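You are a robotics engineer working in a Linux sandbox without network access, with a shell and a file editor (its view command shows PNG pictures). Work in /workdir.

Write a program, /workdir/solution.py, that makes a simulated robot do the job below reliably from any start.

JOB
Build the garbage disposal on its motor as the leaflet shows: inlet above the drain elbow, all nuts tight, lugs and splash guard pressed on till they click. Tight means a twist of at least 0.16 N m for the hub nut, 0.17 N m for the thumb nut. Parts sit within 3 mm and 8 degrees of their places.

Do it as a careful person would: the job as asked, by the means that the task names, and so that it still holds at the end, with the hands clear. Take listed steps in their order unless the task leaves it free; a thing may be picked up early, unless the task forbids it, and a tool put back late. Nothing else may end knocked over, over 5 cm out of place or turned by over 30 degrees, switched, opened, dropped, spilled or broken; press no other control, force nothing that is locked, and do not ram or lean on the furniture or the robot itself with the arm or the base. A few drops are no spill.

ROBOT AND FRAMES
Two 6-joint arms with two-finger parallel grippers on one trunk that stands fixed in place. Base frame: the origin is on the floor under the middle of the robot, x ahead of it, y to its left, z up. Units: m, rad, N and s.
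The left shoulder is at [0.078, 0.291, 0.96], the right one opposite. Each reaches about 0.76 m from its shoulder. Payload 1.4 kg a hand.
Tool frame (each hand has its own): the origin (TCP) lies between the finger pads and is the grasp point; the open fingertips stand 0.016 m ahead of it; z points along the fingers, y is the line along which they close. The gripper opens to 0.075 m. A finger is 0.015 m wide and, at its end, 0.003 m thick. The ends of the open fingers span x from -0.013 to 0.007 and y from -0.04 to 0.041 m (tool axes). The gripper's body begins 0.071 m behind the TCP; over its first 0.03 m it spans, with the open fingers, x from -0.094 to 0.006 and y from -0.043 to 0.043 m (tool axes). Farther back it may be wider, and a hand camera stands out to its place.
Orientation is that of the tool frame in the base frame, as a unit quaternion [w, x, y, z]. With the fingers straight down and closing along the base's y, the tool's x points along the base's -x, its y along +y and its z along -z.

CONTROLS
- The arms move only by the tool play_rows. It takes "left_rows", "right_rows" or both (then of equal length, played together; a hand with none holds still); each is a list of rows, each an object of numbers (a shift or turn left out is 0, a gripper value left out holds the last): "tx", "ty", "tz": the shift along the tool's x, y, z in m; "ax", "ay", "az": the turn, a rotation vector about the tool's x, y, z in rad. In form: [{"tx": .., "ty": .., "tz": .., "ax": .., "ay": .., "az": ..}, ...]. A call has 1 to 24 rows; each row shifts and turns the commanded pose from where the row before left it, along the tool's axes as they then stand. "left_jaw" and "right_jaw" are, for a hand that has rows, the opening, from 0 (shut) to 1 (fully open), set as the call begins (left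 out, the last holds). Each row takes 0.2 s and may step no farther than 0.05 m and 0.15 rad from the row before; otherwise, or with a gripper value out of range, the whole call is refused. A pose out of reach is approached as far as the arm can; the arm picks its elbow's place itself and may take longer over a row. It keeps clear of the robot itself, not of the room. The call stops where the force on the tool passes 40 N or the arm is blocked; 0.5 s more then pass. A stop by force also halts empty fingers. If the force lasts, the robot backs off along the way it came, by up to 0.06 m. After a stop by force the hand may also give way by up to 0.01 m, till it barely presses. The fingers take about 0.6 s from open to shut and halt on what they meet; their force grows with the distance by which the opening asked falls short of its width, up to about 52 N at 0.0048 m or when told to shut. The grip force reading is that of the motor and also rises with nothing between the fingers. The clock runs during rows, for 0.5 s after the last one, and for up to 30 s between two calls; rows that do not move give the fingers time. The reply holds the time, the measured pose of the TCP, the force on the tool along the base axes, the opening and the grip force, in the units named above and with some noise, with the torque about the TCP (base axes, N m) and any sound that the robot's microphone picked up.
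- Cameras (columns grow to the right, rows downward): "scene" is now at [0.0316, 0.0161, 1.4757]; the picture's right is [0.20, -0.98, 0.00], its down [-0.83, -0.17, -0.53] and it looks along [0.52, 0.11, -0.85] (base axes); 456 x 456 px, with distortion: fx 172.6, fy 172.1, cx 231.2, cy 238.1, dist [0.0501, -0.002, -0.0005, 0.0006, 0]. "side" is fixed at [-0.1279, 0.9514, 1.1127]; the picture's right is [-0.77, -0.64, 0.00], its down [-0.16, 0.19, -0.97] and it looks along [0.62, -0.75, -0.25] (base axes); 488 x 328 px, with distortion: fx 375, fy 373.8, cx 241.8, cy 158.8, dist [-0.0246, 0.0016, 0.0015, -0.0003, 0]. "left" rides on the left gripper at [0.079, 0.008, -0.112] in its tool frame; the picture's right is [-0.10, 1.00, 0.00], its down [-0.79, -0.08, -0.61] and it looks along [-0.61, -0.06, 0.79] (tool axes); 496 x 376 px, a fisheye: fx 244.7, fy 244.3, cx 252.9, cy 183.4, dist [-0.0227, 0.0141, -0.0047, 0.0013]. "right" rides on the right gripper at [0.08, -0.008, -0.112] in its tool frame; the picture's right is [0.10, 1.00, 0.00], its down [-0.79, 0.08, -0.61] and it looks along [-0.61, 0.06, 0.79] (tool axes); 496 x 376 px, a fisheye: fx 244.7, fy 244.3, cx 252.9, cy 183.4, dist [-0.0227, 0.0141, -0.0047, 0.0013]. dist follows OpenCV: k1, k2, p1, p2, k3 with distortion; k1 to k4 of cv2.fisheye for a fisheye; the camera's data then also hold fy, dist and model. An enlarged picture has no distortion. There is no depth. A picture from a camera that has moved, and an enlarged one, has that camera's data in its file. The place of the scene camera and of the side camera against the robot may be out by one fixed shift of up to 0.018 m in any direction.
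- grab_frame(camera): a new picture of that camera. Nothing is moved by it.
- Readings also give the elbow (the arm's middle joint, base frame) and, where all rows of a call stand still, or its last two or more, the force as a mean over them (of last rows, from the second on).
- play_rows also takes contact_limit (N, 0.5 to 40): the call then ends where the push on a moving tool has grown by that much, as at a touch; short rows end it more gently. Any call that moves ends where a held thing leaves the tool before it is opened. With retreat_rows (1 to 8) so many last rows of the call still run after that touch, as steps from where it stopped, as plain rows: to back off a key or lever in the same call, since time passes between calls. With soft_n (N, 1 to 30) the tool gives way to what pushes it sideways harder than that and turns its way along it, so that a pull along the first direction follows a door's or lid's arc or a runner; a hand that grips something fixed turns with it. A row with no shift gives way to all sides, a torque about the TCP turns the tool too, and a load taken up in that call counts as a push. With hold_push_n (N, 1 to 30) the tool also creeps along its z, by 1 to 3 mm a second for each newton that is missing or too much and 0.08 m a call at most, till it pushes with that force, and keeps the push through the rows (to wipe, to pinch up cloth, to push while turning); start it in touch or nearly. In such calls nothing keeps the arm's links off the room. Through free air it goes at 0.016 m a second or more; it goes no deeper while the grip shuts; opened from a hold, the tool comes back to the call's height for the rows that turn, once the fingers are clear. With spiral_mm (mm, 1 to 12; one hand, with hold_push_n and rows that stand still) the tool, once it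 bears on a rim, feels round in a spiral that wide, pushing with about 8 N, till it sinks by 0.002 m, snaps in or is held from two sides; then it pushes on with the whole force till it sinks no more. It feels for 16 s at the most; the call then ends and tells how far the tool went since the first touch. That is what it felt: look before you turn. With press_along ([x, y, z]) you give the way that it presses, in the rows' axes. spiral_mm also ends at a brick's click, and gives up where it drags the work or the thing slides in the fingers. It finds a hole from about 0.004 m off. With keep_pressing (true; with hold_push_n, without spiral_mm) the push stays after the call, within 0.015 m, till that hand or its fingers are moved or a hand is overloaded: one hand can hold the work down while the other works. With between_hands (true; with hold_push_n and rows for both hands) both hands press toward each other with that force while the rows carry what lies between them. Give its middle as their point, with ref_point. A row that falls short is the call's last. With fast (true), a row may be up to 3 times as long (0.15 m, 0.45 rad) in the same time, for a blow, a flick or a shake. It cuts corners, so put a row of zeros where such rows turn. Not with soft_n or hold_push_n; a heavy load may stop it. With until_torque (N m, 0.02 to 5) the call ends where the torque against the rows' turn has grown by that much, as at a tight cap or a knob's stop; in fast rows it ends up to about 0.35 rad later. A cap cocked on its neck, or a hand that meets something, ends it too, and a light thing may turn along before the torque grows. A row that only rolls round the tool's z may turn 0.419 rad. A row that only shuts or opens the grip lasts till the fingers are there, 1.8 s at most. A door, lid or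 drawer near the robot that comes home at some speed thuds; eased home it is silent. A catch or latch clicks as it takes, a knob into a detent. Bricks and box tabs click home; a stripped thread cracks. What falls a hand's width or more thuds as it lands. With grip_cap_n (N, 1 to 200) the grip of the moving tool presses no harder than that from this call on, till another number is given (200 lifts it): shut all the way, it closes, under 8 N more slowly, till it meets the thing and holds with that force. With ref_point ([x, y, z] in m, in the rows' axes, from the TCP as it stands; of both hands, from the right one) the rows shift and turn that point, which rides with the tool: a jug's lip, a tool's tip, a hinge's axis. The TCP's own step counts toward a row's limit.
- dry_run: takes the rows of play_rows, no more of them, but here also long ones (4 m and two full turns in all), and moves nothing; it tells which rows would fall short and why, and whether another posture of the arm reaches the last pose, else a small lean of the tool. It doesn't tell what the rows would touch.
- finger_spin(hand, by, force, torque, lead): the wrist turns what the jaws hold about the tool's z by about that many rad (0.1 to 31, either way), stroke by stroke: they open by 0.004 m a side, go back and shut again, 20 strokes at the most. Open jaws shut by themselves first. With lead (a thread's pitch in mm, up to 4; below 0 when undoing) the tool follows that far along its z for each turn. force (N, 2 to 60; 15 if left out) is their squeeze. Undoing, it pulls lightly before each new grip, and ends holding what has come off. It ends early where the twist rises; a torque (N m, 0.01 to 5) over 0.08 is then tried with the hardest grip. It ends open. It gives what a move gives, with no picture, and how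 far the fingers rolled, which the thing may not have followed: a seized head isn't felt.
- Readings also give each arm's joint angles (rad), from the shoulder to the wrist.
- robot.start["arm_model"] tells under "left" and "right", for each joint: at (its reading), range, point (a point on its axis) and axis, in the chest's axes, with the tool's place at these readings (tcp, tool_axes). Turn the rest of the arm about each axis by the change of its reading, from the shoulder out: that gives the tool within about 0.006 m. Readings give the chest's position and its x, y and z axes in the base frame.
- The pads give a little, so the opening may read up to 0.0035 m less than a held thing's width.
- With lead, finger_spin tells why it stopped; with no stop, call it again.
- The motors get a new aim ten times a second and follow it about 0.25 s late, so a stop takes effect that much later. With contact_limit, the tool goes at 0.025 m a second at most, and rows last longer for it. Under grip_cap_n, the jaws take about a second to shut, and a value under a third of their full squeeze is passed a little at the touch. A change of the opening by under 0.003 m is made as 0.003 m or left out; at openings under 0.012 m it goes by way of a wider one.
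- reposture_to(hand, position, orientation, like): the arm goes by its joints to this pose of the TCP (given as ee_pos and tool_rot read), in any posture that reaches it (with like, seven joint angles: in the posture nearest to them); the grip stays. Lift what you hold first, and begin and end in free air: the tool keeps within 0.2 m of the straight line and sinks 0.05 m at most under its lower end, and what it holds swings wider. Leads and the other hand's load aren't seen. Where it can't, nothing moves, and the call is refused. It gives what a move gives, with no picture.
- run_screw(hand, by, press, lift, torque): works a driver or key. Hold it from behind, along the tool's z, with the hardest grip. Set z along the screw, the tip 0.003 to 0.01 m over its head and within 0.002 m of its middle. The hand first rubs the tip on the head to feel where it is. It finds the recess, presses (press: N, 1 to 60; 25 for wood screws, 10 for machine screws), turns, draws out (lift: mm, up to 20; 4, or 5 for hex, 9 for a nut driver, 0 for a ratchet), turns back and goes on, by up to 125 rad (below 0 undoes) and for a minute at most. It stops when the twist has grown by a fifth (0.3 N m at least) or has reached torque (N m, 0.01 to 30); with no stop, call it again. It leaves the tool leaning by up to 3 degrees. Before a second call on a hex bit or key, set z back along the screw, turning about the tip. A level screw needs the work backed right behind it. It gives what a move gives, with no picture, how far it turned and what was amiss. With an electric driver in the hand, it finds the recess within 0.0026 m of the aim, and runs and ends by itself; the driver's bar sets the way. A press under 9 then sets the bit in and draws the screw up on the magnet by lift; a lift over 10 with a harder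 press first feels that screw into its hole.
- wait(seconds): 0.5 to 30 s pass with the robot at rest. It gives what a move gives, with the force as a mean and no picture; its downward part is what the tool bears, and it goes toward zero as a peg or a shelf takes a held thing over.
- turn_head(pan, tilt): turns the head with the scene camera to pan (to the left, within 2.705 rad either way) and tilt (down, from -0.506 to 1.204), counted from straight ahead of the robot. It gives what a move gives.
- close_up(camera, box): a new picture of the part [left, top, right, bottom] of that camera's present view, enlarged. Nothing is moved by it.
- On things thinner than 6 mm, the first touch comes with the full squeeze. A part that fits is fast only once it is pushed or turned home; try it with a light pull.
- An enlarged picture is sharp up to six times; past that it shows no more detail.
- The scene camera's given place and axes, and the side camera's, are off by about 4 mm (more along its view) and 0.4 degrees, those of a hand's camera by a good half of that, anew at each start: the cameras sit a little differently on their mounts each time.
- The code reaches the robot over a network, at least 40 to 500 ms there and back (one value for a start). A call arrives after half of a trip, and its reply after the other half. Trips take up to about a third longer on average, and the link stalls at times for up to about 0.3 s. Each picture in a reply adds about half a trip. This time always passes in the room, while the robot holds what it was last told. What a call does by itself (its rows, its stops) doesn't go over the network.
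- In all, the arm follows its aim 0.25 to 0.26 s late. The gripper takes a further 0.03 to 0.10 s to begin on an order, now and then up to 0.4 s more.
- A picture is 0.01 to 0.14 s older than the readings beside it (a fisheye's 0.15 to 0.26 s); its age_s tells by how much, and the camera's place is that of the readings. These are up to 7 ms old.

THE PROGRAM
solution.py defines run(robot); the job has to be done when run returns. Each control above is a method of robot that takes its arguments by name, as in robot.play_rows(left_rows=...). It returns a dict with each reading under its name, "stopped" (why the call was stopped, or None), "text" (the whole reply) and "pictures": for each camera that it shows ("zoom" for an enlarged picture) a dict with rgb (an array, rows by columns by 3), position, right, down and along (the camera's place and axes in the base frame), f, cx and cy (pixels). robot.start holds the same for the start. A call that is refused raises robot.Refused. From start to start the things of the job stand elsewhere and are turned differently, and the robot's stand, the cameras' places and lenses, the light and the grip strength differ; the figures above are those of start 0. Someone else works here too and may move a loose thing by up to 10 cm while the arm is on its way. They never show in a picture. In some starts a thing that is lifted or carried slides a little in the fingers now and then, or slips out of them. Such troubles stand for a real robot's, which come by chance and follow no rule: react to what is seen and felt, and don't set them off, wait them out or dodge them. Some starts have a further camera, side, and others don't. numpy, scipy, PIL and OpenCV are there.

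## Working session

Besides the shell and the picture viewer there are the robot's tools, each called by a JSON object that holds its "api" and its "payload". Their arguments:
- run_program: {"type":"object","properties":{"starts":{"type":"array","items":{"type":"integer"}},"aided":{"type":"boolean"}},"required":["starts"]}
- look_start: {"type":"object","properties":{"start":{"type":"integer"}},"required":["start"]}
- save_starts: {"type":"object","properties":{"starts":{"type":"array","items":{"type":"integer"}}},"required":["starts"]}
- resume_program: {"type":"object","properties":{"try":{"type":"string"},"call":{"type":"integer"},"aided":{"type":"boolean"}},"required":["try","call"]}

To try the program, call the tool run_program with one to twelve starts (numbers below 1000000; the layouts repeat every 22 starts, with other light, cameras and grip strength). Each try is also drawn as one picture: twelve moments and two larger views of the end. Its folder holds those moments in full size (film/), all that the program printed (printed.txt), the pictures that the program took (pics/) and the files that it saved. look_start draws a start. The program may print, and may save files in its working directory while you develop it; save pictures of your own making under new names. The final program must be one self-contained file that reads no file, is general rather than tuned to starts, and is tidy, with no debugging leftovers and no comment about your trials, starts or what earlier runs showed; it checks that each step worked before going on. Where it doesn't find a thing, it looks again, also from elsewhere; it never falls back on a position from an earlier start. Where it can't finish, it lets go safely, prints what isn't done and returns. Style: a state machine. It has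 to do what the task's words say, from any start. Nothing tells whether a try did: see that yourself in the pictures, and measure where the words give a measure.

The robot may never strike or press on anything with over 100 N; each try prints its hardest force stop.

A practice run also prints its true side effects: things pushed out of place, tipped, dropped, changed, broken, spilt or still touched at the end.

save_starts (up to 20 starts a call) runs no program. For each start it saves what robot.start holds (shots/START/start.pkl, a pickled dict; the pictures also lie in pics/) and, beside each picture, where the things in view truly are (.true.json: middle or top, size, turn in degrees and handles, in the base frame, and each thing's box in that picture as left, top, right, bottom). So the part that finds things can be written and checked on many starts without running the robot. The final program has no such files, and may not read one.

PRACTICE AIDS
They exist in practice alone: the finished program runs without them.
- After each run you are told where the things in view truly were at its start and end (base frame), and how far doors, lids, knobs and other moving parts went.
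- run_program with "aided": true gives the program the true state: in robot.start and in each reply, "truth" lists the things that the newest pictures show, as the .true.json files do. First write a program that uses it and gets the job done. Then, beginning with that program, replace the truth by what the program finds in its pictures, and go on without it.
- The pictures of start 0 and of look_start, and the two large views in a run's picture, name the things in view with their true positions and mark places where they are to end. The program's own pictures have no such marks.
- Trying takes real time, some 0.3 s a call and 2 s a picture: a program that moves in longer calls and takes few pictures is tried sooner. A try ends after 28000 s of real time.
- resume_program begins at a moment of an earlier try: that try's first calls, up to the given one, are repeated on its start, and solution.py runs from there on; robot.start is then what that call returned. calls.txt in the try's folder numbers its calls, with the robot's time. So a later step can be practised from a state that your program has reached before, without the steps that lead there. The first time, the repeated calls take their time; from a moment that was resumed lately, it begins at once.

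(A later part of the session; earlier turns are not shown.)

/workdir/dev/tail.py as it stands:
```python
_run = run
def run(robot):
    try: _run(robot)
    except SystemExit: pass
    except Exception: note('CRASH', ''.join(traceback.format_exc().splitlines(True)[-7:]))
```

```bash
cd /workdir && wc -l src/*.py && cat build.sh && cat src/f_plan.py
```

```text
   191 src/a_geom.py
   219 src/b_shapes.py
   287 src/c_vision.py
   129 src/d_kin.py
   194 src/e_arm.py
   428 src/f_plan.py
   250 src/g_survey.py
   346 src/h_skills.py
   572 src/i_job.py
  2616 total
#!/bin/bash
# build.sh dev [extra files] | final
cd /workdir
if [ "$1" = final ]; then cat src/*.py | grep -v '#DBG' > solution.py; else shift; cat src/*.py dev/harness.py "$@" dev/tail.py > solution.py; fi
python3 -m pyflakes solution.py 2>/dev/null | grep -v 'imported but unused'; python3 -c "compile(open('solution.py').read(),'s','exec')"


# ---------------------------------------------------------------- keeping clear

def hand_points():
    """Points on the hand in the tool frame (with the fingers shut), and the side that each moves to as they open."""
    points = []
    for z in (16, 11, 5, -3, -13, -24, -34, -46, -55, -66):
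        back, front, inner, outer = (np.interp(z, FINGER[:, 0], column) for column in FINGER.T[1:])
        back -= np.interp(z, (-55, -46, -34), (33, 8, 0))
        for x in np.linspace(back, front, 2 + int((front - back) / 9)):
            points += [(x, s * y, z, s) for s in (1, -1) for y in (inner, outer)]
    points += [(x, y, z, 0) for x in np.linspace(-94, 6, 6) for y in np.linspace(-44, 44, 5) for z in (-70, -100)]
    points += [(-44 + 34 * np.cos(a), 34 * np.sin(a), z, 0) for a in np.arange(8) * np.pi / 4 for z in (-135, -170, -200)]
    points += [(x, y, z, 0) for x in (30, 55, 72, 98) for y in (-18, 18) for z in (-106, -134)]
    points = np.array(points, float)
    return points[:, :3] * MM, np.outer(points[:, 3], (0, 0.5, 0))


HAND_POINTS, HAND_OPENING = hand_points()
BODY = HAND_POINTS[:, 2] < -0.05
LINE_OF_SIGHT = np.linspace((0.079, 0, -0.112), (0.02, 0, 0), 20)
PLATFORM = np.array([[-0.08, -0.44, 0.80], [0.166, 0.44, 0.86]])
PLATFORM_SOLID = (Mesh(block(*(PLATFORM.T.ravel() / MM))), np.eye(4))


class Obstacles:
    """The bulk of some things, the table and the robot's platform."""

    def __init__(self, things):
        tubes = []
        for thing in things:
            t = thing.kind.tubes
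            if lean_of(thing.T) > 12 * DEG:
                X = apply(thing.T, thing.kind.points)
                middle = X.mean(0)
                tubes.append([[*middle[:2], 0, norm((X - middle)[:, :2]).max(), X[:, 2].min(), X[:, 2].max()]])
            else:
                middles = apply(thing.T, np.c_[t[:, :2], t[:, 4]])
                tubes.append(np.c_[middles[:, :2], t[:, 2:4], middles[:, 2], middles[:, 2] + t[:, 5] - t[:, 4]])
        self.tubes = np.concatenate(tubes) if tubes else np.zeros((0, 6))

    def distance(self, X, most=0.04):
        """How near the points come to a thing or the platform."""
        t = self.tubes
        if X[:, 0].min() < PLATFORM[1, 0] + most:
            most = min(most, norm(np.maximum(np.maximum(PLATFORM[0] - X, X - PLATFORM[1]), 0)).min())
        lo, hi = X.min(0) - most, X.max(0) + most
        t = t[(t[:, 5] > lo[2]) & (t[:, :2] + t[:, 3:4] > lo[:2]).all(1) & (t[:, :2] - t[:, 3:4] < hi[:2]).all(1)]
        if not len(t):
            return most
        X = X[X[:, 2] <= t[:, 5].max() + most]
        r = np.hypot(X[:, :1] - t[:, 0], X[:, 1:2] - t[:, 1])
        out = np.maximum(r - t[:, 3], np.where(t[:, 2] > 0, t[:, 2] - r, -1))
        over = np.maximum(X[:, 2:] - t[:, 5], t[:, 4] - X[:, 2:])
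        d = np.hypot(np.maximum(out, 0), np.maximum(over, 0)) + np.minimum(np.maximum(out, over), 0)
        return min(d.min(), most)

    def room(self, T, gap, load=None):
        """How near the hand at T, and the points of its load in the tool frame, come to a thing or the table."""
        X = HAND_POINTS + gap * HAND_OPENING
        X = apply(T, X if load is None else np.concatenate([X, load]))
        return min(self.distance(X), X[:, 2].min() - TABLE_Z + 4 * MM)

    def elbow_room(self, arm, a):
        """How near the forearm and the wrist come to a thing."""
        points = apply(arm.model.base, chain(a, arm.side)[0])
        return self.distance(np.r_[np.linspace(points[3], points[2], 8)[:5], points[4:5]], 0.08) - 0.045


def outline_of(X):
    """The convex outline of points, seen from above."""
    return cv2.convexHull(np.array([p[:2] for p in X], np.float32))[:, 0].astype(float)


def depth_inside(hull, X):
    """How far points lie inside a convex outline."""
    sides = np.roll(hull, -1, axis=0) - hull
    to = X[..., None, :2] - hull
    return ((sides[:, 0] * to[..., 1] - sides[:, 1] * to[..., 0]) / norm(sides)).min(-1)


def hand_ends(T):
    """The TCP and the wrist of a hand at T."""
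    return apply(T, [(0, 0, 0), FINGERS_DOWN @ -(HAND + WRIST)])


def drawn_in(arm, T, radius):
    """T drawn toward the arm's base till its wrist is within the radius."""
    wrist = (hand_ends(T)[1] - arm.base) * (1, 1, 0)
    return shifted(T, wrist * min(radius / norm(wrist) - 1, 0))


def climbs(arm, T, z, sidesteps):
    """Ways from T up to the height z as lists of joint angles: straight up, after a step aside, or by the shoulder."""
    rise, reach = max(z - T[2, 3], 0), norm((T[:3, 3] - arm.base)[:2])
    heights = np.linspace(0, rise, 2 + int(rise / 0.09))[1:]
    ways = [[arm.model.angles_near(raised(T, h)) for h in heights]]
    if rise > 0 and reach > 0.45:
        ways.append([arm.model.angles(T)[0] - np.array([0, 1, 0, -0.3, 0, 0]) * rise / (reach - 0.08)])
    for S in (shifted(T, 0.04 * heading(a)) for a in sidesteps if rise > 0.03):
        ways.append([arm.model.angles_near(raised(S, h)) for h in (0.01, *heights)])
    return ways


def routes_between(arm, start, goal, sidesteps):
    first, last = arm.model.angles(start)[0], arm.model.angles(goal)[0]
    routes = [[first, last]]
    for z in np.arange(min(start[2, 3], goal[2, 3]) + 0.03, 1.16, 0.03):
        high = [raised(T, max(z - T[2, 3], 0)) for T in (start, goal)]
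        insides = [[arm.model.angles_near(drawn_in(arm, T, radius)) for T in high] for radius in (0.32, 0.23)]
        ways = itertools.product(climbs(arm, start, z, sidesteps), [[], *insides], climbs(arm, goal, z, sidesteps))
        routes += [[first, *inside, last] for inside in insides]
        routes += [[first, *up, *inside, *down[::-1], last] for up, inside, down in ways]
    return [[tuple(a) for a in route] for route in routes]


def way_to(arm, goal, obstacles, gap, fence):
    """The shortest of a few ways to the goal that keeps clear of the things and within the fence, as a list of joint
    angles. As the hand may sag on the way, it passes over things by more than it passes beside them."""
    start = arm.T
    fence = outline_of([*fence, *hand_ends(start), *hand_ends(goal)])
    load = apply(arm.hold, arm.held.kind.points) if arm.held else None
    ends = [(T[:3, 3], obstacles.room(T, gap, load)) for T in (start, goal)]

    @functools.cache
    def rows_needed(a, b):
        d = apart(chain(a, arm.side)[2], chain(b, arm.side)[2])
        return max(norm(d[:3]) / 0.036, norm(d[3:]) / 0.125, np.abs(np.subtract(a, b)).max() / 0.15)

    @functools.cache
    def lack(a, b):
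        worst = 0
        for posture in np.linspace(a, b, 2 + int(2 * rows_needed(a, b)))[1:]:
            T = arm.model.true_pose(posture)
            wanted = min(0.022, *(room - 1.5 * MM + 0.25 * norm(T[:3, 3] - p) for p, room in ends))
            sag = min(0.02, *(norm((T[:3, 3] - p)[:2]) for p, room in ends))
            worst = max(worst, wanted - obstacles.room(T, gap, load), 0.004 - obstacles.elbow_room(arm, posture),
                        0.35 * (wanted - obstacles.room(raised(T, -sag), gap, load)),
                        0.2 * (-0.015 - depth_inside(fence, hand_ends(T)).min()))
            if worst > 0.012:
                break
        return worst

    best, least = None, 0.012
    for sidesteps in ((), np.arange(6) * 60 * DEG):
        routes = routes_between(arm, start, goal, sidesteps) if least > 0.003 else []
        for route in sorted(routes, key=lambda route: sum(map(rows_needed, route, route[1:]))):
            if least > 0 and all(missing < least for missing in map(lack, route, route[1:])):
                best, least = route, max(map(lack, route, route[1:]))
    if best is None:
        raise Setback('no clear way for the %s arm' % arm.name)
    legs = [np.linspace(a, b, 1 + int(np.ceil(rows_needed(a, b) - 1e-3)))[1:] for a, b in zip(best, best[1:])]
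    return list(np.concatenate(legs)) or [np.array(best[-1])]


# ---------------------------------------------------------------- choosing grips

def awkwardness(arm, T, gap, rise, obstacles, spare=4 * MM):
    """What speaks against having the hand at T, and up to rise above it; infinite where it can't be."""
    a, left = arm.model.angles(T)
    if left > spare:
        left = min(left, arm.spare(raised(T, rise)))
    if left <= spare:
        return np.inf
    room = obstacles.room(T, gap)
    if room >= 1.5 * MM:
        room = min(room, obstacles.elbow_room(arm, a) - 0.004,
                   *(obstacles.room(raised(T, h), gap) for h in (0.4 * rise, rise)))
    if room < 1.5 * MM:
        return np.inf
    view = obstacles.distance(apply(raised(T, rise / 2), LINE_OF_SIGHT))
    above = min(obstacles.room(raised(T, rise + h), gap) for h in (0.025, 0.05, 0.08))
    body = obstacles.distance(apply(T, (HAND_POINTS + gap * HAND_OPENING)[BODY]))
    cramped = np.clip(1 - np.array([above, view, body]) / (0.015, 0.016, 0.022), 0, 1) @ (3, 4, 2.5)
    return (2 * np.exp((spare - left) / 0.008) + 3 * np.exp((1.5 * MM - room) / 0.004) + cramped
            + 0.12 * a[5] ** 2 + 0.5 * a[4] ** 2)


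def roll_ranges(arm, axis, grip, obstacles):
    """The ranges (highest, lowest) of headings of a nut on its axis in which the hand can have it by the grip."""
    def free(yaw):
        T = flat(*axis, yaw) @ grip.T
        a, spare = arm.model.angles(raised(T, 0.008))
        return (spare > 6 * MM and obstacles.elbow_room(arm, a) > 0.008
                and min(obstacles.room(T, grip.width + more) for more in (-0.003, 0.012)) > 3.5 * MM)

    yaws = bearing(axis - arm.base) - bearing(-grip.T[:3, 0]) + np.arange(-2.1, 2.11, 0.1)
    runs = [list(run) for is_free, run in itertools.groupby(yaws, free) if is_free]
    return [(run[-1], run[0]) for run in runs]


def best_stroke(arm, axis, kind, obstacles, trim):
    """The grip with which a nut is turned farthest in one stroke, and its first and last heading. The stroke is
    shortened by trim, as far as it can spare that."""
    holds = [grip for grip in kind.grips[:9] if 0 <= grip.tilt < 40 * DEG and norm((axis - arm.base)[:2]) < 0.6]
    strokes = [(grip, *ends) for grip in holds for ends in roll_ranges(arm, axis, grip, obstacles)]
    if not strokes:
        return None, 0.0, 0.0
    grip, first, last = max(strokes, key=lambda s: min(s[1] - s[2], 3.5) - 0.6 * s[0].tilt - 0.2 * s[0].blame)
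    length = min(first - last, 3.5, max(first - last - trim, 1.1))
    if kind.name == 'hub nut':
        length = (length + 0.05) // kind.period * kind.period
    return grip, (first + last + length) / 2, (first + last - length) / 2


class Transfer:
    """Which arm takes which thing by which grip, and to which pose."""

    def __init__(self, arm, thing, grip, goal, cost):
        self.arm, self.thing, self.grip, self.goal, self.cost = arm, thing, grip, goal, cost


def cheapest(transfers):
    return min((t for t in transfers if t and t.cost < np.inf), key=lambda t: t.cost, default=None)


class Planner:
    """Weighs the ways to take one thing from place to place among the others."""

    def __init__(self, arms, thing, things):
        self.arms, self.thing = [arm for arm in arms if arm.trusted], thing
        self.obstacles = Obstacles([t for t in things if t is not thing])
        self.known = {}

    def rate(self, arm, T, gap, rise, spare):
        key = (arm.name, gap, rise, spare, (np.round(T[:3], 4) + 0.0).tobytes())
            self.known[key] = awkwardness(arm, T, gap, rise, self.obstacles, spare)

    def near(self, *poses):
        return [arm for arm in self.arms
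                if all(norm((T[:3, 3] - arm.base)[:2]) < 0.72 + self.thing.kind.radius for T in poses)]

    def taking(self, arm, source, grip):
        return self.rate(arm, source @ grip.T, grip.width + 0.014, grip.over + 0.012, 3 * MM)

    def ease(self, source, enough=0.0):
        """The least that speaks against taking the thing from a pose, or the first value found below enough."""
        least = np.inf
        for arm in sorted(self.near(source), key=lambda arm: norm(arm.base - source[:3, 3])):
            for grip in self.thing.kind.grips:
                least = min(least, self.taking(arm, source, grip))
                if least < enough:
                    return least
        return least

    def can_take(self, source):
        return self.ease(source, np.inf) < np.inf

    def best(self, source, goals, rise=0.02, spare=3 * MM, extra=lambda arm, goal: 0.0, steepest=np.pi):
        """The best transfer from the source pose to one of the goals, or None. Tilts past steepest cost dearly."""
        best, least = None, np.inf
        for arm in self.near(source, goals[0]):
            extras = [extra(arm, goal) for goal in goals]
            for grip in sorted(self.thing.kind.grips, key=lambda g: abs(g.tilt - 12 * DEG)):
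                cost = abs(grip.tilt - 12 * DEG)
                if cost + min(extras) >= least:
                    break
                cost += self.taking(arm, source, grip) + grip.blame + 25 * max(grip.tilt - steepest, 0)
                for goal, more in zip(goals, extras):
                    if cost + more < least:
                        total = cost + more + self.rate(arm, goal @ grip.T, grip.width + 0.006, rise, spare)
                        if total < least:
                            best, least = Transfer(arm, self.thing, grip, goal, total), total
        return best


def turns(T, period):
    """T and its like poses; with no period, T at many headings."""
    return [T @ flat(0, 0, 0, a) for a in np.arange(0, 2 * np.pi - 1e-6, period or 15 * DEG)]


# ---------------------------------------------------------------- where to build

PLACING_REACH = {'stopper': 0.53, 'hopper': 0.52, 'mounting ring': 0.55, 'splash guard': 0.55, 'hub nut': 0.5}
EARS = [STUD_RADIUS * MM * heading(a * DEG) for a in STUD_ANGLES]


def platform_gap(X):
    return norm(np.maximum(np.maximum(PLATFORM[0] - X, X - PLATFORM[1]), 0)[..., :2])


def towed(T, ear, direction):
    """The poses of the motor, a centimetre apart, as it is drawn by an ear and swings in behind it."""
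    poses = [T]
    for _ in range(30):
        lever, yaw = T[:3, :3] @ ear, yaw_of(T)
        yaw += 0.01 * np.cross(lever, direction)[2] / (0.055 ** 2 + lever @ lever)
        T = flat(*(apply(T, ear) + 0.01 * direction - rot(2, yaw) @ ear), yaw)
        poses.append(T)
    return poses


def site_cost(arms, T, loose):
    """The bother, counted in extra transfers, of building with the motor at T."""
    def distances(p):
        return np.array([norm((p - apply(arm.model.base, arm.base))[:2]) for arm in arms])

    cost = sum(np.interp(distances(p).min(), (0.18, 0.23, 0.44, 0.48, 0.51, 0.54, 0.6), (8, 0, 0, 0.25, 0.8, 3, 12))
               for p in apply(T, [(0, 0, 0), *EARS]))
    middle = distances(T[:3, 3])
    for thing in loose:
        taking = distances(thing.at)
        over = middle[taking <= max(taking.min(), 0.63)].min() - PLACING_REACH.get(thing.name, 0.57)
        cost += np.interp(over, (-0.07, -0.02, 0.01), (0, 0.25, 1.2))
    return cost


def in_the_way(path, loose):
    """The loose things that the motor would run into on a path, or that it would end too close to."""
    places = np.array([T[:2, 3] for T in path])
    return [t for t in loose
            if norm(places[-1] - t.at[:2]) < 0.125 + t.kind.radius
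            or norm(places[1:] - t.at[:2]).min() < min((0.125 if t.kind.height > 0.04 else 0.09) + t.kind.radius,
                                                       norm(places[0] - t.at[:2]) - 0.002)]


class Tow:
    """A way to draw a thing nearer: the arm, its grip, the thing's path, and the things to clear away first."""

    def __init__(self, arm, thing, grip, path, blocking=()):
        self.arm, self.thing, self.grip, self.path, self.blocking = arm, thing, grip, path, blocking


def grown(T, part):
    """What stands on the site T by the time that a part is due."""
    late = part.name in ('thumb nut', 'mounting ring', 'splash guard', 'stopper')
    return [Thing('motor', T)] + [Thing('hopper', raised(T, 0.149))] * late


def hemmed_in(arms, T, things):
    """The loose things that the disposal, standing at T, would make hard to take, each with how hard."""
    def ease(part, more=()):
        return Planner(arms, part, [*things, *more]).ease(part.T, 2.0)

    eases = {t: ease(t, grown(T, t)) for t in things if t.loose and norm(t.at - T[:3, 3]) < 0.34}
    return {t: then for t, then in eases.items() if then > 4 and then > ease(t) + 1}


def plan_tow(arms, motor, things, hull, reluctance):
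    """The best site for the motor, with the way to draw it there (with no arm, if it is best left where it is)."""
    arms = [arm for arm in arms if arm.trusted]
    loose, rest = [t for t in things if t.loose], [t for t in things if t is not motor and not t.on]
    now = {t: np.inf if t.stuck else Planner(arms, t, things).ease(t.T, 2.0) for t in loose}
    options = [(site_cost(arms, motor.T, loose), None, [motor.T], [])]
    for ear in EARS:
        for swerve in np.arange(-75, 76, 15) * DEG:
            path = towed(motor.T, ear, heading(bearing(motor.T[:3, :3] @ ear) + swerve))
            for n in range(2, len(path)):
                end = path[n][:3, 3]
                if depth_inside(hull, end) < 0.055 or platform_gap(end) < 0.15:
                    break
                blocking = in_the_way(path[:n + 1], loose)
                cost = site_cost(arms, path[n], loose) + reluctance + 0.04 * n + 0.4 * swerve ** 2
                cost += sum(1 + 10 * t.kind.radius + now[t] / 4 for t in blocking)
                options.append((cost, ear, path[:n + 1], blocking))
    best, least = None, np.inf
    for cost, ear, path, blocking in sorted(options, key=lambda o: o[0]):
        if cost >= least:
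            break
        arm = grip = None
        if ear is not None:
            obstacles = Obstacles([t for t in rest if t not in blocking])
            effort, arm, grip = min(
                ((sum(awkwardness(arm, T @ grip.T, 0.036, 0.045, obstacles) for T in (path[0], path[-1])) / 4
                  + abs(grip.tilt - 20 * DEG) + (grip.floor > 0.14) / 2 + grip.blame, arm, grip)
                 for arm in arms for grip in TOW_GRIPS['motor'] if norm(grip.T[:2, 3] - ear[:2]) < 0.04),
                key=lambda hold: hold[0])
            cost += effort
        if cost < least:
            hemmed = hemmed_in(arms, path[-1], [t for t in rest if t not in blocking])
            cost += sum(1 + min(now[t], 9) + 30 * (then == np.inf == now[t]) for t, then in hemmed.items())
            if cost < least:
                best, least = Tow(arm, motor, grip, path, blocking + [t for t in hemmed if now[t] < 4]), cost
    return best


def plan_draw(planner):
    """The best way to draw a part that lies too far away into easy reach, or None."""
    thing, best, least = planner.thing, None, np.inf
    for arm, grip in itertools.product(planner.arms, TOW_GRIPS.get(thing.name, ())):
        effort = planner.rate(arm, thing.T @ grip.T, grip.width + 0.014, 0.03, 3 * MM)
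        for swerve in np.array([0, -20, 20, -40, 40]) * DEG if effort < least else ():
            path = towed(thing.T, grip.T[:3, 3] * (1, 1, 0), heading(bearing(arm.base - thing.at) + swerve))
            free = [*itertools.takewhile(lambda T: planner.obstacles.distance(apply(T, thing.kind.points)) > 0.006
                                         and planner.obstacles.room(T @ grip.T, grip.width) > 0.0025, path[1:16])]
            left = norm((path[len(free)][:3, 3] - arm.base)[:2]) - 0.61
            cost = effort + swerve ** 2 + 40 * max(left, 0) + planner.rate(arm, path[len(free)] @ grip.T, 0.04, 0.03, 0)
            if len(free) >= 3 and cost < least:
                best, least = Tow(arm, thing, grip, path[:1] + free), cost
    return best


def free_spots(thing, things, hull, arms):
    """Free places on the table for a thing, well apart, the handiest for these arms first."""
    X = grid(0.015)
    X = X[(depth_inside(hull, X) > thing.kind.foot - 0.012) & (platform_gap(X) > 0.07 + thing.kind.radius)]
    room = np.full(len(X), 0.05)
    for other in (t for t in things if t is not thing and not t.on):
        if other.name == 'leaflet':
            x, y, _ = apply(inv(other.T), X).T
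            gap = np.hypot(np.maximum(-x, 0), np.maximum(np.abs(y) - 0.21, 0)) - 0.03
        else:
            gap = norm((X - other.at)[:, :2]) - other.kind.radius - (0.012 if other.name == 'motor' else 0)
        room = np.minimum(room, gap - thing.kind.radius)
    X, room = X[room > 0.014], room[room > 0.014]
    cost = sum(((norm((X - arm.base)[:, :2]) - 0.38) / 0.15) ** 2 for arm in arms) - 40 * room
    spots = []
    for p in X[np.argsort(cost)]:
        if len(spots) < 14 and all(norm(p - q) > 0.04 for q in spots):
            spots.append(p)
    return spots


def set_aside(planner, spots, onward=lambda T: 0.0):
    """The best transfer of a thing to one of the free spots, given what it costs to take it on from there."""
    thing, best = planner.thing, None
    for n, spot in enumerate(spots):
        if best and best.cost < 1 + n:
            break
        for yaw in np.arange(0, thing.kind.period or 1e-6, 30 * DEG):
            transfer = planner.best(thing.T, turns(flat(*spot, yaw), thing.kind.period))
            if transfer and (best is None or transfer.cost < best.cost):
                transfer.cost += onward(transfer.goal) + 0.1 * n
                best = cheapest([best, transfer])
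    return best
```

```bash
cd /workdir && cat src/i_job.py | head -420
```

```text
# ---------------------------------------------------------------- fitting parts

class Seat:
    """A step of the leaflet: a part's place on its carrier (mm), and the turn after which the place repeats (0: any).
    The fit begins at the height entry over the place, and the fingers leave the part at the height rest."""

    def __init__(self, name, at, period, entry, rest=0, pitch=0, carrier='motor'):
        self.name, self.carrier, self.T = name, carrier, flat(*(np.array(at) * MM))
        self.period, self.entry, self.rest, self.pitch = period * DEG, entry * MM, rest * MM, pitch * MM
        self.part, self.done, self.clicked = None, False, False
        self.turned = self.presses = self.looks = self.wrenches = 0

    def holds(self, off):
        """Whether a part that is off its place by this pose is home, or is on its way there if it isn't done."""
        slack = 0 if self.done else self.rest if self.pitch else self.entry * (self.name in PRESSING)
        return (norm(off[:2, 3]) < 3 * MM and off[2, 3] < 3.5 * MM + slack and abs(wrap(yaw_of(off), self.period or 1e-9)) < 7 * DEG
                and lean_of(off) < (12 if slack else 5) * DEG)


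def leaflet_steps():
    return [Seat('seal', (0, 0, 126), 0, 36, rest=19),
            Seat('turntable', (0, 0, 136), 0, 26),
            *[Seat('lug', (k * PIN_RADIUS, 0, 4), 180, 10, carrier='turntable') for k in (1, -1)],
            Seat('hub nut', (0, 0, 152), 0, 10, rest=7, pitch=1.25),
            Seat('grind ring', (0, 0, 126), 0, 15),
            Seat('gasket', (0, 0, 140), 0, 19, rest=17),
            Seat('hopper', (0, 0, 149), 360, 16),
            *[Seat('thumb nut', ear / MM + 155 * UP, 0, 10, rest=6, pitch=1.0) for ear in EARS],
            Seat('mounting ring', (0, 0, 211), 120, 22),
            Seat('splash guard', (0, 0, 219), 0, 14),
            Seat('stopper', (0, 0, 222), 0, 17, rest=3)]


PRESSING = {name: [Grip(radius * heading(a), a, tilt * DEG, height, 0, gap)
                   for a in np.arange(0, 360, 15) * DEG for tilt in (0, 8, 15, 22, 30, 38)]
            for name, radius, height, gap in (('seal', 0, 10, 18), ('lug', 0, 12, 0), ('splash guard', 15, 20, 75))}
TIGHT_TWIST = 0.42


class Workshop(Bench):
    """The ways to fit a part to the seat that is at hand."""

    def __init__(self, robot):
        super().__init__(robot)
        self.seats, self.seat = leaflet_steps(), None

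    @property
    def carrier(self):
        return self.named(self.seat.carrier)[0]

    @property
    def place(self):
        return self.carrier.T @ self.seat.T

    def see_place(self, arm, part=None):
        """A view of the seat, the place as it shows there, and the solids that may hide a part in it. A part that
        is on the seat already is not gone by."""
        motor, mesh, carrier = self.motor, self.assembly(part), self.carrier
        hiding = [(part.kind.mesh, level(part.T, self.place[2, 3]))] if part else []
        focus = (self.place[:3, 3] + np.r_[motor.at[:2], self.place[2, 3]]) / 2 + (self.seat.entry - 0.015) * UP
        view = arm.close_view(focus, 0.12 if self.seat.name == 'hopper' else 0.095)
        others = arm.own_solids() + ([(arm.held.mesh, arm.load)] if arm.held else [])
        cov = carried(arm.model.doubt(arm.angles) * 2, arm.T[:3, 3], motor.at) + spread((2, 2, 0), (0, 0, 1))
        mesh.middle, mesh.radius = apply(inv(motor.T), focus), 0.06
        fit = locate(view, mesh, motor.T, cov, others + hiding, tries=2)
        note('assembly', fit.score, fit.points, apart(fit.T @ pose(mesh.middle), motor.T @ pose(mesh.middle))); shot(view, [(mesh, fit.T)] + ([(arm.held.mesh, arm.load)] if arm.held else []), 'assembly', arm.own_solids())  #DBG
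        if fit.score < 0.35:
            raise Setback('the motor is not where it was', motor)
        seen = fit.T @ inv(motor.T) @ carrier.T
        if carrier is not motor:
            turn = locate(view, carrier.kind.mesh, seen, spread(0.3, (0.2, 0.2, 5)),
                          others + [(motor.kind.mesh, fit.T), *hiding], np.array([0, -8, 8]) * DEG)
            note('carrier', turn.score, apart(turn.T, seen))  #DBG
            if turn.score > 0.4:
                carrier.T, seen = carrier.T @ flat(0, 0, 0, yaw_of(inv(seen) @ turn.T)), turn.T
        return view, seen @ self.seat.T, others + [(mesh, fit.T)]

    def see_part(self, arm, part):
        """The part's pose against its place on the seat, as the hand sees it (None if it isn't near)."""
        seat = self.seat
        view, place, others = self.see_place(arm, part)
        guess = place @ flat(0, 0, seat.rest / 2 * bool(seat.pitch), yaw_of(inv(self.place) @ part.T))
        yaws = all_yaws(part.kind) if seat.pitch else (0,)
        fit = locate(view, part.kind.mesh, guess, spread((1, 1, 5), (2, 2, 6)), others, yaws)
        if fit.score < 0.55:
            wider = locate(view, part.kind.mesh, raised(guess, seat.entry / 2), spread(7, 8), others, yaws)
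            fit = wider if wider.score > fit.score + 0.1 else fit
        note('part', part.name, fit.score, fit.points, apart(fit.T, place @ flat(0, 0, 0, yaw_of(inv(place) @ guess)))); shot(view, [(part.kind.mesh, fit.T)], 'part', others)  #DBG
        return inv(place) @ fit.T if fit.score > 0.35 else None

    def line_up(self, arm, height, bias):
        """Brings the held part to a height over its place; gives the pose in which it is to end. The place is taken
        to lie nearer to the camera by bias, as distance is what the camera judges worst."""
        for attempt in range(7):
            view, place, _ = self.see_place(arm)
            place = shifted(place, bias * heading(bearing(view.T[:3, 3] - place[:3, 3])))
            turn = yaw_of(inv(place) @ arm.load)
            goal = place @ flat(0, 0, 0, turn - wrap(turn, self.seat.period or 1e-9))
            miss = apart(raised(goal, height), arm.load)
            note('miss', miss)  #DBG
            if attempt == 6 or (norm(miss[:2]) < (0.4 + 0.06 * attempt) * MM and abs(miss[2]) < 2 * MM
                                and norm(miss[3:]) < (0.8 + 0.1 * attempt) * DEG):
                return goal
            arm.settle(raised(goal, height) @ inv(arm.hold), 0.8 if attempt == 0 else 0.5)

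    def sink(self, arm, goal):
        """Lowers the held part onto its seat, first just past the entry; tells whether it went down. A seal that is
        squashed by the grip may stop on the shaft's shoulder; it goes on once it is let go."""
        seat = self.seat
        stages = [(seat.entry - 0.010, seat.entry - 0.003)] * (seat.entry - seat.rest > 0.012)
        for aim, enough in stages + [(seat.rest - 0.005, seat.rest + (0.002 if seat.pitch else 0.0035))]:
            for more in (0, 0.003):
                now = raised(goal, arm.load[2, 3] - goal[2, 3])
                arm.jiggle(now @ inv(arm.hold), raised(goal, aim - more) @ inv(arm.hold))
                note('  sink to', (aim - more) * 1e3, apart(arm.load, goal), arm.force / 1e3)  #DBG
                if arm.load[2, 3] - goal[2, 3] < enough:
                    break
            else:
                return seat.name == 'seal' and arm.load[2, 3] - goal[2, 3] < seat.entry - 0.008
        return True

    def push(self, arm, T):
        """Pushes straight down at T, harder and harder till it clicks or the arm can do no more."""
        most = 20 * MOST_GIVE / arm.give(T, -20 * UP, False)
        forces = [*np.arange(10, most - 1, 4), *(most * np.array([1, 1.06, 1.12] if not arm.held else [1]))]
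        with contextlib.suppress(Setback):
            for force in (force for force in forces if force < 37):
                arm.follow([arm.pushing(T, -force * UP)], 0.008, after=2)
                note('push', force, most, apart(arm.T, T), arm.force / 1e3)  #DBG
                if arm.clicked or arm.force[2] > 32:
                    break
        arm.move(T, step=0.015)

    def shown(self, eye, part):
        """The share of a part that shows from the camera pose eye, past the motor and the hopper."""
        return showing(eye, apply(part.T, part.kind.points), [t.solid for t in self.others(part) if t.name in PIPES])


class Wrench:
    """An arm that turns a nut by a grip, with strokes from the heading first down to last."""

    def __init__(self, arm, grip, first, last, seat):
        self.arm, self.grip, self.first, self.last, self.seat = arm, grip, first, last, seat
        self.axis = None

    @property
    def yaw(self):
        middle = (self.first + self.last) / 2
        return middle + wrap(yaw_of(self.arm.T @ inv(self.grip.T)) - middle)

    def at(self, yaw, down=0.0):
        height = max(self.seat.rest - self.seat.turned * self.seat.pitch / (2 * np.pi), 0)
        return raised(flat(*self.axis, yaw), height - down) @ self.grip.T

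    def swing(self, yaw, down=0.0, fast=True, **options):
        yaws = np.linspace(self.yaw, yaw, 2 + int(abs(yaw - self.yaw) / (0.33 if fast else 0.14)))
        free = self.arm.move(*[self.at(y, down) for y in yaws[1:]], step=0.05, fast=fast, **options)
        self.check()
        return free

    def check(self, shut=False):
        if norm(apart(self.arm.T, self.at(self.yaw))[:3]) > 0.013:
            raise Setback('the hand strays from the %s' % self.seat.name)
        if shut and self.arm.gap < self.grip.width - 0.005:
            raise Setback('the fingers lost the %s' % self.seat.name)

    def open_at(self, yaw):
        self.swing(yaw, gap=0.036, before=1, learn=0.5)
        note('  back', apart(self.arm.T, self.at(yaw)))  #DBG

    def stroke(self, down=MM, wary=False):
        """Shuts on the nut and turns it to the end of the range; tells whether it ran freely."""
        start = self.yaw
        free = self.swing(self.last, down, not wary, gap=0, before=2, grip_cap_n=25,
                          **({'until_torque': 0.15} if wary else {}))
        self.seat.turned += start - self.yaw
        note('  turn', self.seat.turned, apart(self.arm.T, self.at(self.yaw)), self.arm.gap, self.arm.twist, free)  #DBG
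        self.check(shut=True)
        return free and self.arm.twist < 0.24

    def tighten(self, yaw):
        """Turns the nut in small steps with the hardest grip; tells whether its twist got high enough."""
        self.open_at(yaw)
        self.arm.arrive(self.at(yaw))
        self.arm.jaws(0)
        twists = [0.0]
        for aim in np.arange(yaw, max(yaw - 1.0, self.last - 0.1), -3.5 * DEG)[1:]:
            self.arm.move(self.at(aim), after=1)
            self.check(shut=True)
            twists.append(self.arm.twist)
            note('  twist', self.arm.twist, apart(self.arm.T, self.at(aim)), self.arm.gap)  #DBG
            if min(twists[-2:]) > TIGHT_TWIST - 0.06 and twists[-1] > TIGHT_TWIST:
                break
        self.seat.turned += yaw - self.yaw
        self.arm.move(self.at(self.yaw))
        self.arm.jaws(0.036)
        return np.mean(sorted(twists)[-3:]) > TIGHT_TWIST - 0.1


# ---------------------------------------------------------------- the state machine

class Job(Workshop):
    """Each state is a method that gives the next one. A setback in any of them leads to recover."""

    def __init__(self, robot):
        super().__init__(robot)
        self.faults = (Setback, robot.Refused, ValueError, IndexError, cv2.error)
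        self.transfer = self.tow = self.arm = self.wrench = self.lost = None
        self.setbacks = self.detours = self.tows = 0

    def run(self, state):
        while state:
            checkpoint(self, state)  #DBG
            try:
                state = state()
            except self.faults as fault:
                print('Setback: %s.' % fault)
                note('SETBACK', fault); isinstance(fault, Setback) or note('CRASH', traceback.format_exc()[-700:])  #DBG
                self.lost, self.setbacks = getattr(fault, 'thing', None), self.setbacks + 1
                state = self.recover if self.setbacks < 20 else self.finish

    def start(self):
        for arm in self.arms:
            arm.find_fingers() or arm.find_fingers()
        self.survey()
        for _ in range(3):
            if (self.missing() or not self.named('leaflet')) and self.stow(*self.arms):
                self.survey()
        return self.calibrate

    def calibrate(self):
        """Each hand looks at the parts from a few places, to learn where it truly is."""
        parts = [t for t in self.things if t.name != 'leaflet']
        X, sizes = np.array([t.at for t in parts]), np.array([t.kind.radius + 0.02 for t in parts])
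        for arm in (arm for arm in self.arms if not arm.trusted):
            sightings = 0
            for roll in (0, -0.6, 0.6, -1.2, 1.2):
                posts = lookouts(arm, Obstacles(self.things), self.fence, (roll,))
                if posts and sightings < 3:
                    self.reach(arm, max(posts, key=lambda T: sizes @ in_sight(T @ arm.mount, X)), FULL_GAP)
                    sightings += arm.find_self(self.things)
            arm.trusted = sightings >= 2
        if not any(arm.trusted for arm in self.arms):
            raise Setback('neither hand sees the parts')
        return self.hunt if self.missing() else self.choose

    def review(self):
        if self.named('motor'):
            with contextlib.suppress(Setback):
                self.find_motor()
        self.survey()
        if not any(arm.trusted for arm in self.arms):
            return self.calibrate
        return self.hunt if self.missing() else self.choose

    def hunt(self):
        """The hands' cameras seek what the scene camera has not found, first where that one sees no bare table."""
        X = grid(0.02)
        X = X[(depth_inside(self.hull, X) > -0.28) & (reach_to(X) < 0.82) & (platform_gap(X) > 0.02)]
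        X = X[[not any(overlap(Thing('lug', pose(p)), t) for t in self.things if not t.on) for p in X]]
        unseen = ~unshaded(self.head.T[:3, 3], X, self.things) | (norm(X[:, None] - self.head.bare).min(1) > 0.012)
        odds = 0.1 + unseen
        if self.lost:
            odds += 2 * np.exp(-(norm((X - self.lost.at)[:, :2]) / 0.1) ** 2)
        self.comb(X, odds)
        if self.missing():
            self.setbacks += 5
            raise Setback('the %s cannot be found' % self.missing()[0])
        return self.choose

    def choose(self):
        self.seat = next((seat for seat in self.seats if not seat.done), None)
        if self.seat is None or self.detours > 30:
            return self.finish
        if self.seat.part:
            return self.revisit
        if self.motor.doubtful:
            self.look_for_pipe(self.motor)
            return self.choose
        return self.make_room if self.tows < 3 else self.plan

    def make_room(self):
        """Draws the motor into easy reach if it stands too far away, and clears its site of parts in the way."""
        tow = self.tow = plan_tow(self.arms, self.motor, self.things, self.hull, 1 + 3 * self.tows)
        note('tow', tow.arm and tow.arm.name, tow.grip and round(tow.grip.floor / MM), tow.path[0], tow.path[-1], [t.name for t in tow.blocking])  #DBG
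        if tow.blocking:
            if self.clear_away(tow.blocking, tow.path[-1], [Thing('motor', T) for T in tow.path[::-3]]):
                return self.move_aside
            for thing in tow.blocking:
                thing.stuck = True
            return self.make_room
        if tow.arm:
            self.tows += 1
            return self.pull
        self.tows = 3
        return self.choose

    def clear_away(self, things, site, reserved):
        """Plans to set the handiest of the things aside, clear of the reserved places and handy to the site."""
        arms = [min((arm for arm in self.arms if arm.trusted), key=lambda arm: norm(arm.base - site[:3, 3]))]

        def transfer(thing):
            later = Planner(arms, thing, self.others(self.motor) + grown(site, thing))
            return set_aside(self.planner(thing), free_spots(thing, self.things + reserved, self.hull, arms),
                             lambda T: min(later.ease(T), 20))

        self.transfer = cheapest(map(transfer, things))
        return self.transfer is not None

    def pull(self):
        self.detours += 1
        self.draw(self.tow)
        if self.tow.thing is self.motor:
            self.find_motor()
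        return self.choose

    def plan(self):
        """Finds the best way to bring a part to the seat: straight there, or by way of a free place on the table."""
        seat, place = self.seat, raised(self.place, self.seat.rest)

        def onward(planner, source):
            def slant(arm, goal):
                return (seat.name == 'turntable') * np.sin(yaw_of(goal) - bearing(goal[:3, 3] - arm.base)) ** 2
            return planner.best(source, turns(place, seat.period), seat.entry + 0.015 - seat.rest, 8 * MM, slant,
                                (24 if seat.name == 'hopper' else 90) * DEG)

        def relay(planner):
            arms = sorted(planner.arms, key=lambda arm: norm(arm.base - place[:3, 3]))[:1] + planner.near(planner.thing.T)
            return set_aside(planner, free_spots(planner.thing, self.things, self.hull, arms),
                             lambda T: 1.5 + getattr(onward(planner, T), 'cost', np.inf))

        planners = [self.planner(t) for t in self.named(seat.name) if t.loose]
        direct = self.transfer = cheapest(onward(planner, planner.thing.T) for planner in planners)
        if direct is None or direct.cost > 5:
            self.transfer = cheapest([direct, *(relay(p) for p in planners if p.can_take(p.thing.T))])
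        note('plan', seat.name, direct and direct.cost, self.transfer and (self.transfer.arm.name, round(self.transfer.grip.tilt / DEG), round(self.transfer.cost, 1), self.transfer is direct))  #DBG
        if self.transfer and self.transfer is direct and direct.thing.doubtful:
            self.look_for_pipe(direct.thing)
            return self.plan
        if self.transfer:
            return self.fetch if self.transfer is direct else self.move_aside
        for planner in (p for p in planners if not p.can_take(p.thing.T)):
            part = planner.thing
            self.tow = plan_draw(planner)
            if self.tow:
                return self.pull
            near = [t for t in self.others(part) if t.loose and norm(t.at - part.at) < 0.3]
            if self.clear_away([t for t in near if self.planner(part, t).can_take(part.T)], self.motor.T, [part]):
                return self.move_aside
        self.setbacks += 5
        raise Setback('no hand can bring the %s to its place' % seat.name)

    def move_aside(self):
        transfer = self.transfer
        self.detours += 1
        self.pick(transfer.arm, transfer.thing, transfer.grip)
        self.put_down(transfer.arm, as_held(transfer.arm, transfer.goal))
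        return self.choose

    def fetch(self):
        transfer, seat = self.transfer, self.seat
        arm, grip, goal = transfer.arm, transfer.grip, transfer.goal
        if seat.pitch:
            goal, self.wrench = self.first_stroke(transfer)
        self.pick(arm, transfer.thing, grip)
        self.travel(arm, raised(as_held(arm, goal), seat.entry + 0.015 - seat.rest) @ inv(arm.hold))
        arm.find_self(self.things)
        self.measure_hold(arm)
        self.arm = arm
        return self.insert

    def first_stroke(self, transfer):
        """A pose for a nut on its thread from which the same grip can give it a first turn, with the wrench for it."""
        arm, grip, axis = transfer.arm, transfer.grip, transfer.goal[:3, 3]
        obstacles = Obstacles(self.others(transfer.thing))

        def cost(yaw):
            return awkwardness(arm, flat(*axis, yaw) @ grip.T, 0.036, 0.02, obstacles)

        starts = [(cost(yaw) - min(yaw - last, 2) / 2, flat(*axis, yaw), Wrench(arm, grip, first, last, self.seat))
                  for first, last in roll_ranges(arm, axis, grip, obstacles) for yaw in np.arange(last + 0.2, first, 0.1)]
        starts.append((cost(yaw_of(transfer.goal)) + 1, transfer.goal, None))
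        return min(starts, key=lambda start: start[0])[1:]

    def insert(self):
        arm, seat = self.arm, self.seat
        for bias in np.array([0, 0, -0.9, 0.9]) * MM:
            goal = self.line_up(arm, seat.entry + 0.004, bias)
            if self.measure_hold(arm) > 0.7 * MM:
                goal = self.line_up(arm, seat.entry + 0.004, bias)
            arm.clicked = False
            if self.sink(arm, goal):
                break
            arm.move(raised(goal, seat.entry + 0.007) @ inv(arm.hold), step=0.008)
            self.measure_hold(arm)
        else:
            raise Setback('the %s does not go onto its seat' % seat.name)
        part = seat.part = arm.held
        seat.turned = seat.presses = seat.looks = 0
        part.fit_on(self.carrier)
        if seat.name == 'seal':
            arm.move(raised(goal, arm.load[2, 3] - goal[2, 3] - 0.004) @ inv(arm.hold))
        if seat.name == 'lug':
            self.push(arm, goal @ inv(arm.hold))
        if seat.pitch and self.wrench:
            self.wrench.axis = goal[:3, 3]
            self.wrench.stroke(down=0.004)
        self.let_go(arm)
        seat.clicked = arm.clicked
        return self.inspect

    def revisit(self):
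        """Goes to look at the part on the seat, from another side than before."""
        part, obstacles = self.seat.part, Obstacles(self.things)

        def cost(view):
            arm, T = view
            alike = arm is self.arm and norm(apart(T, arm.T)[3:]) < 0.6
```

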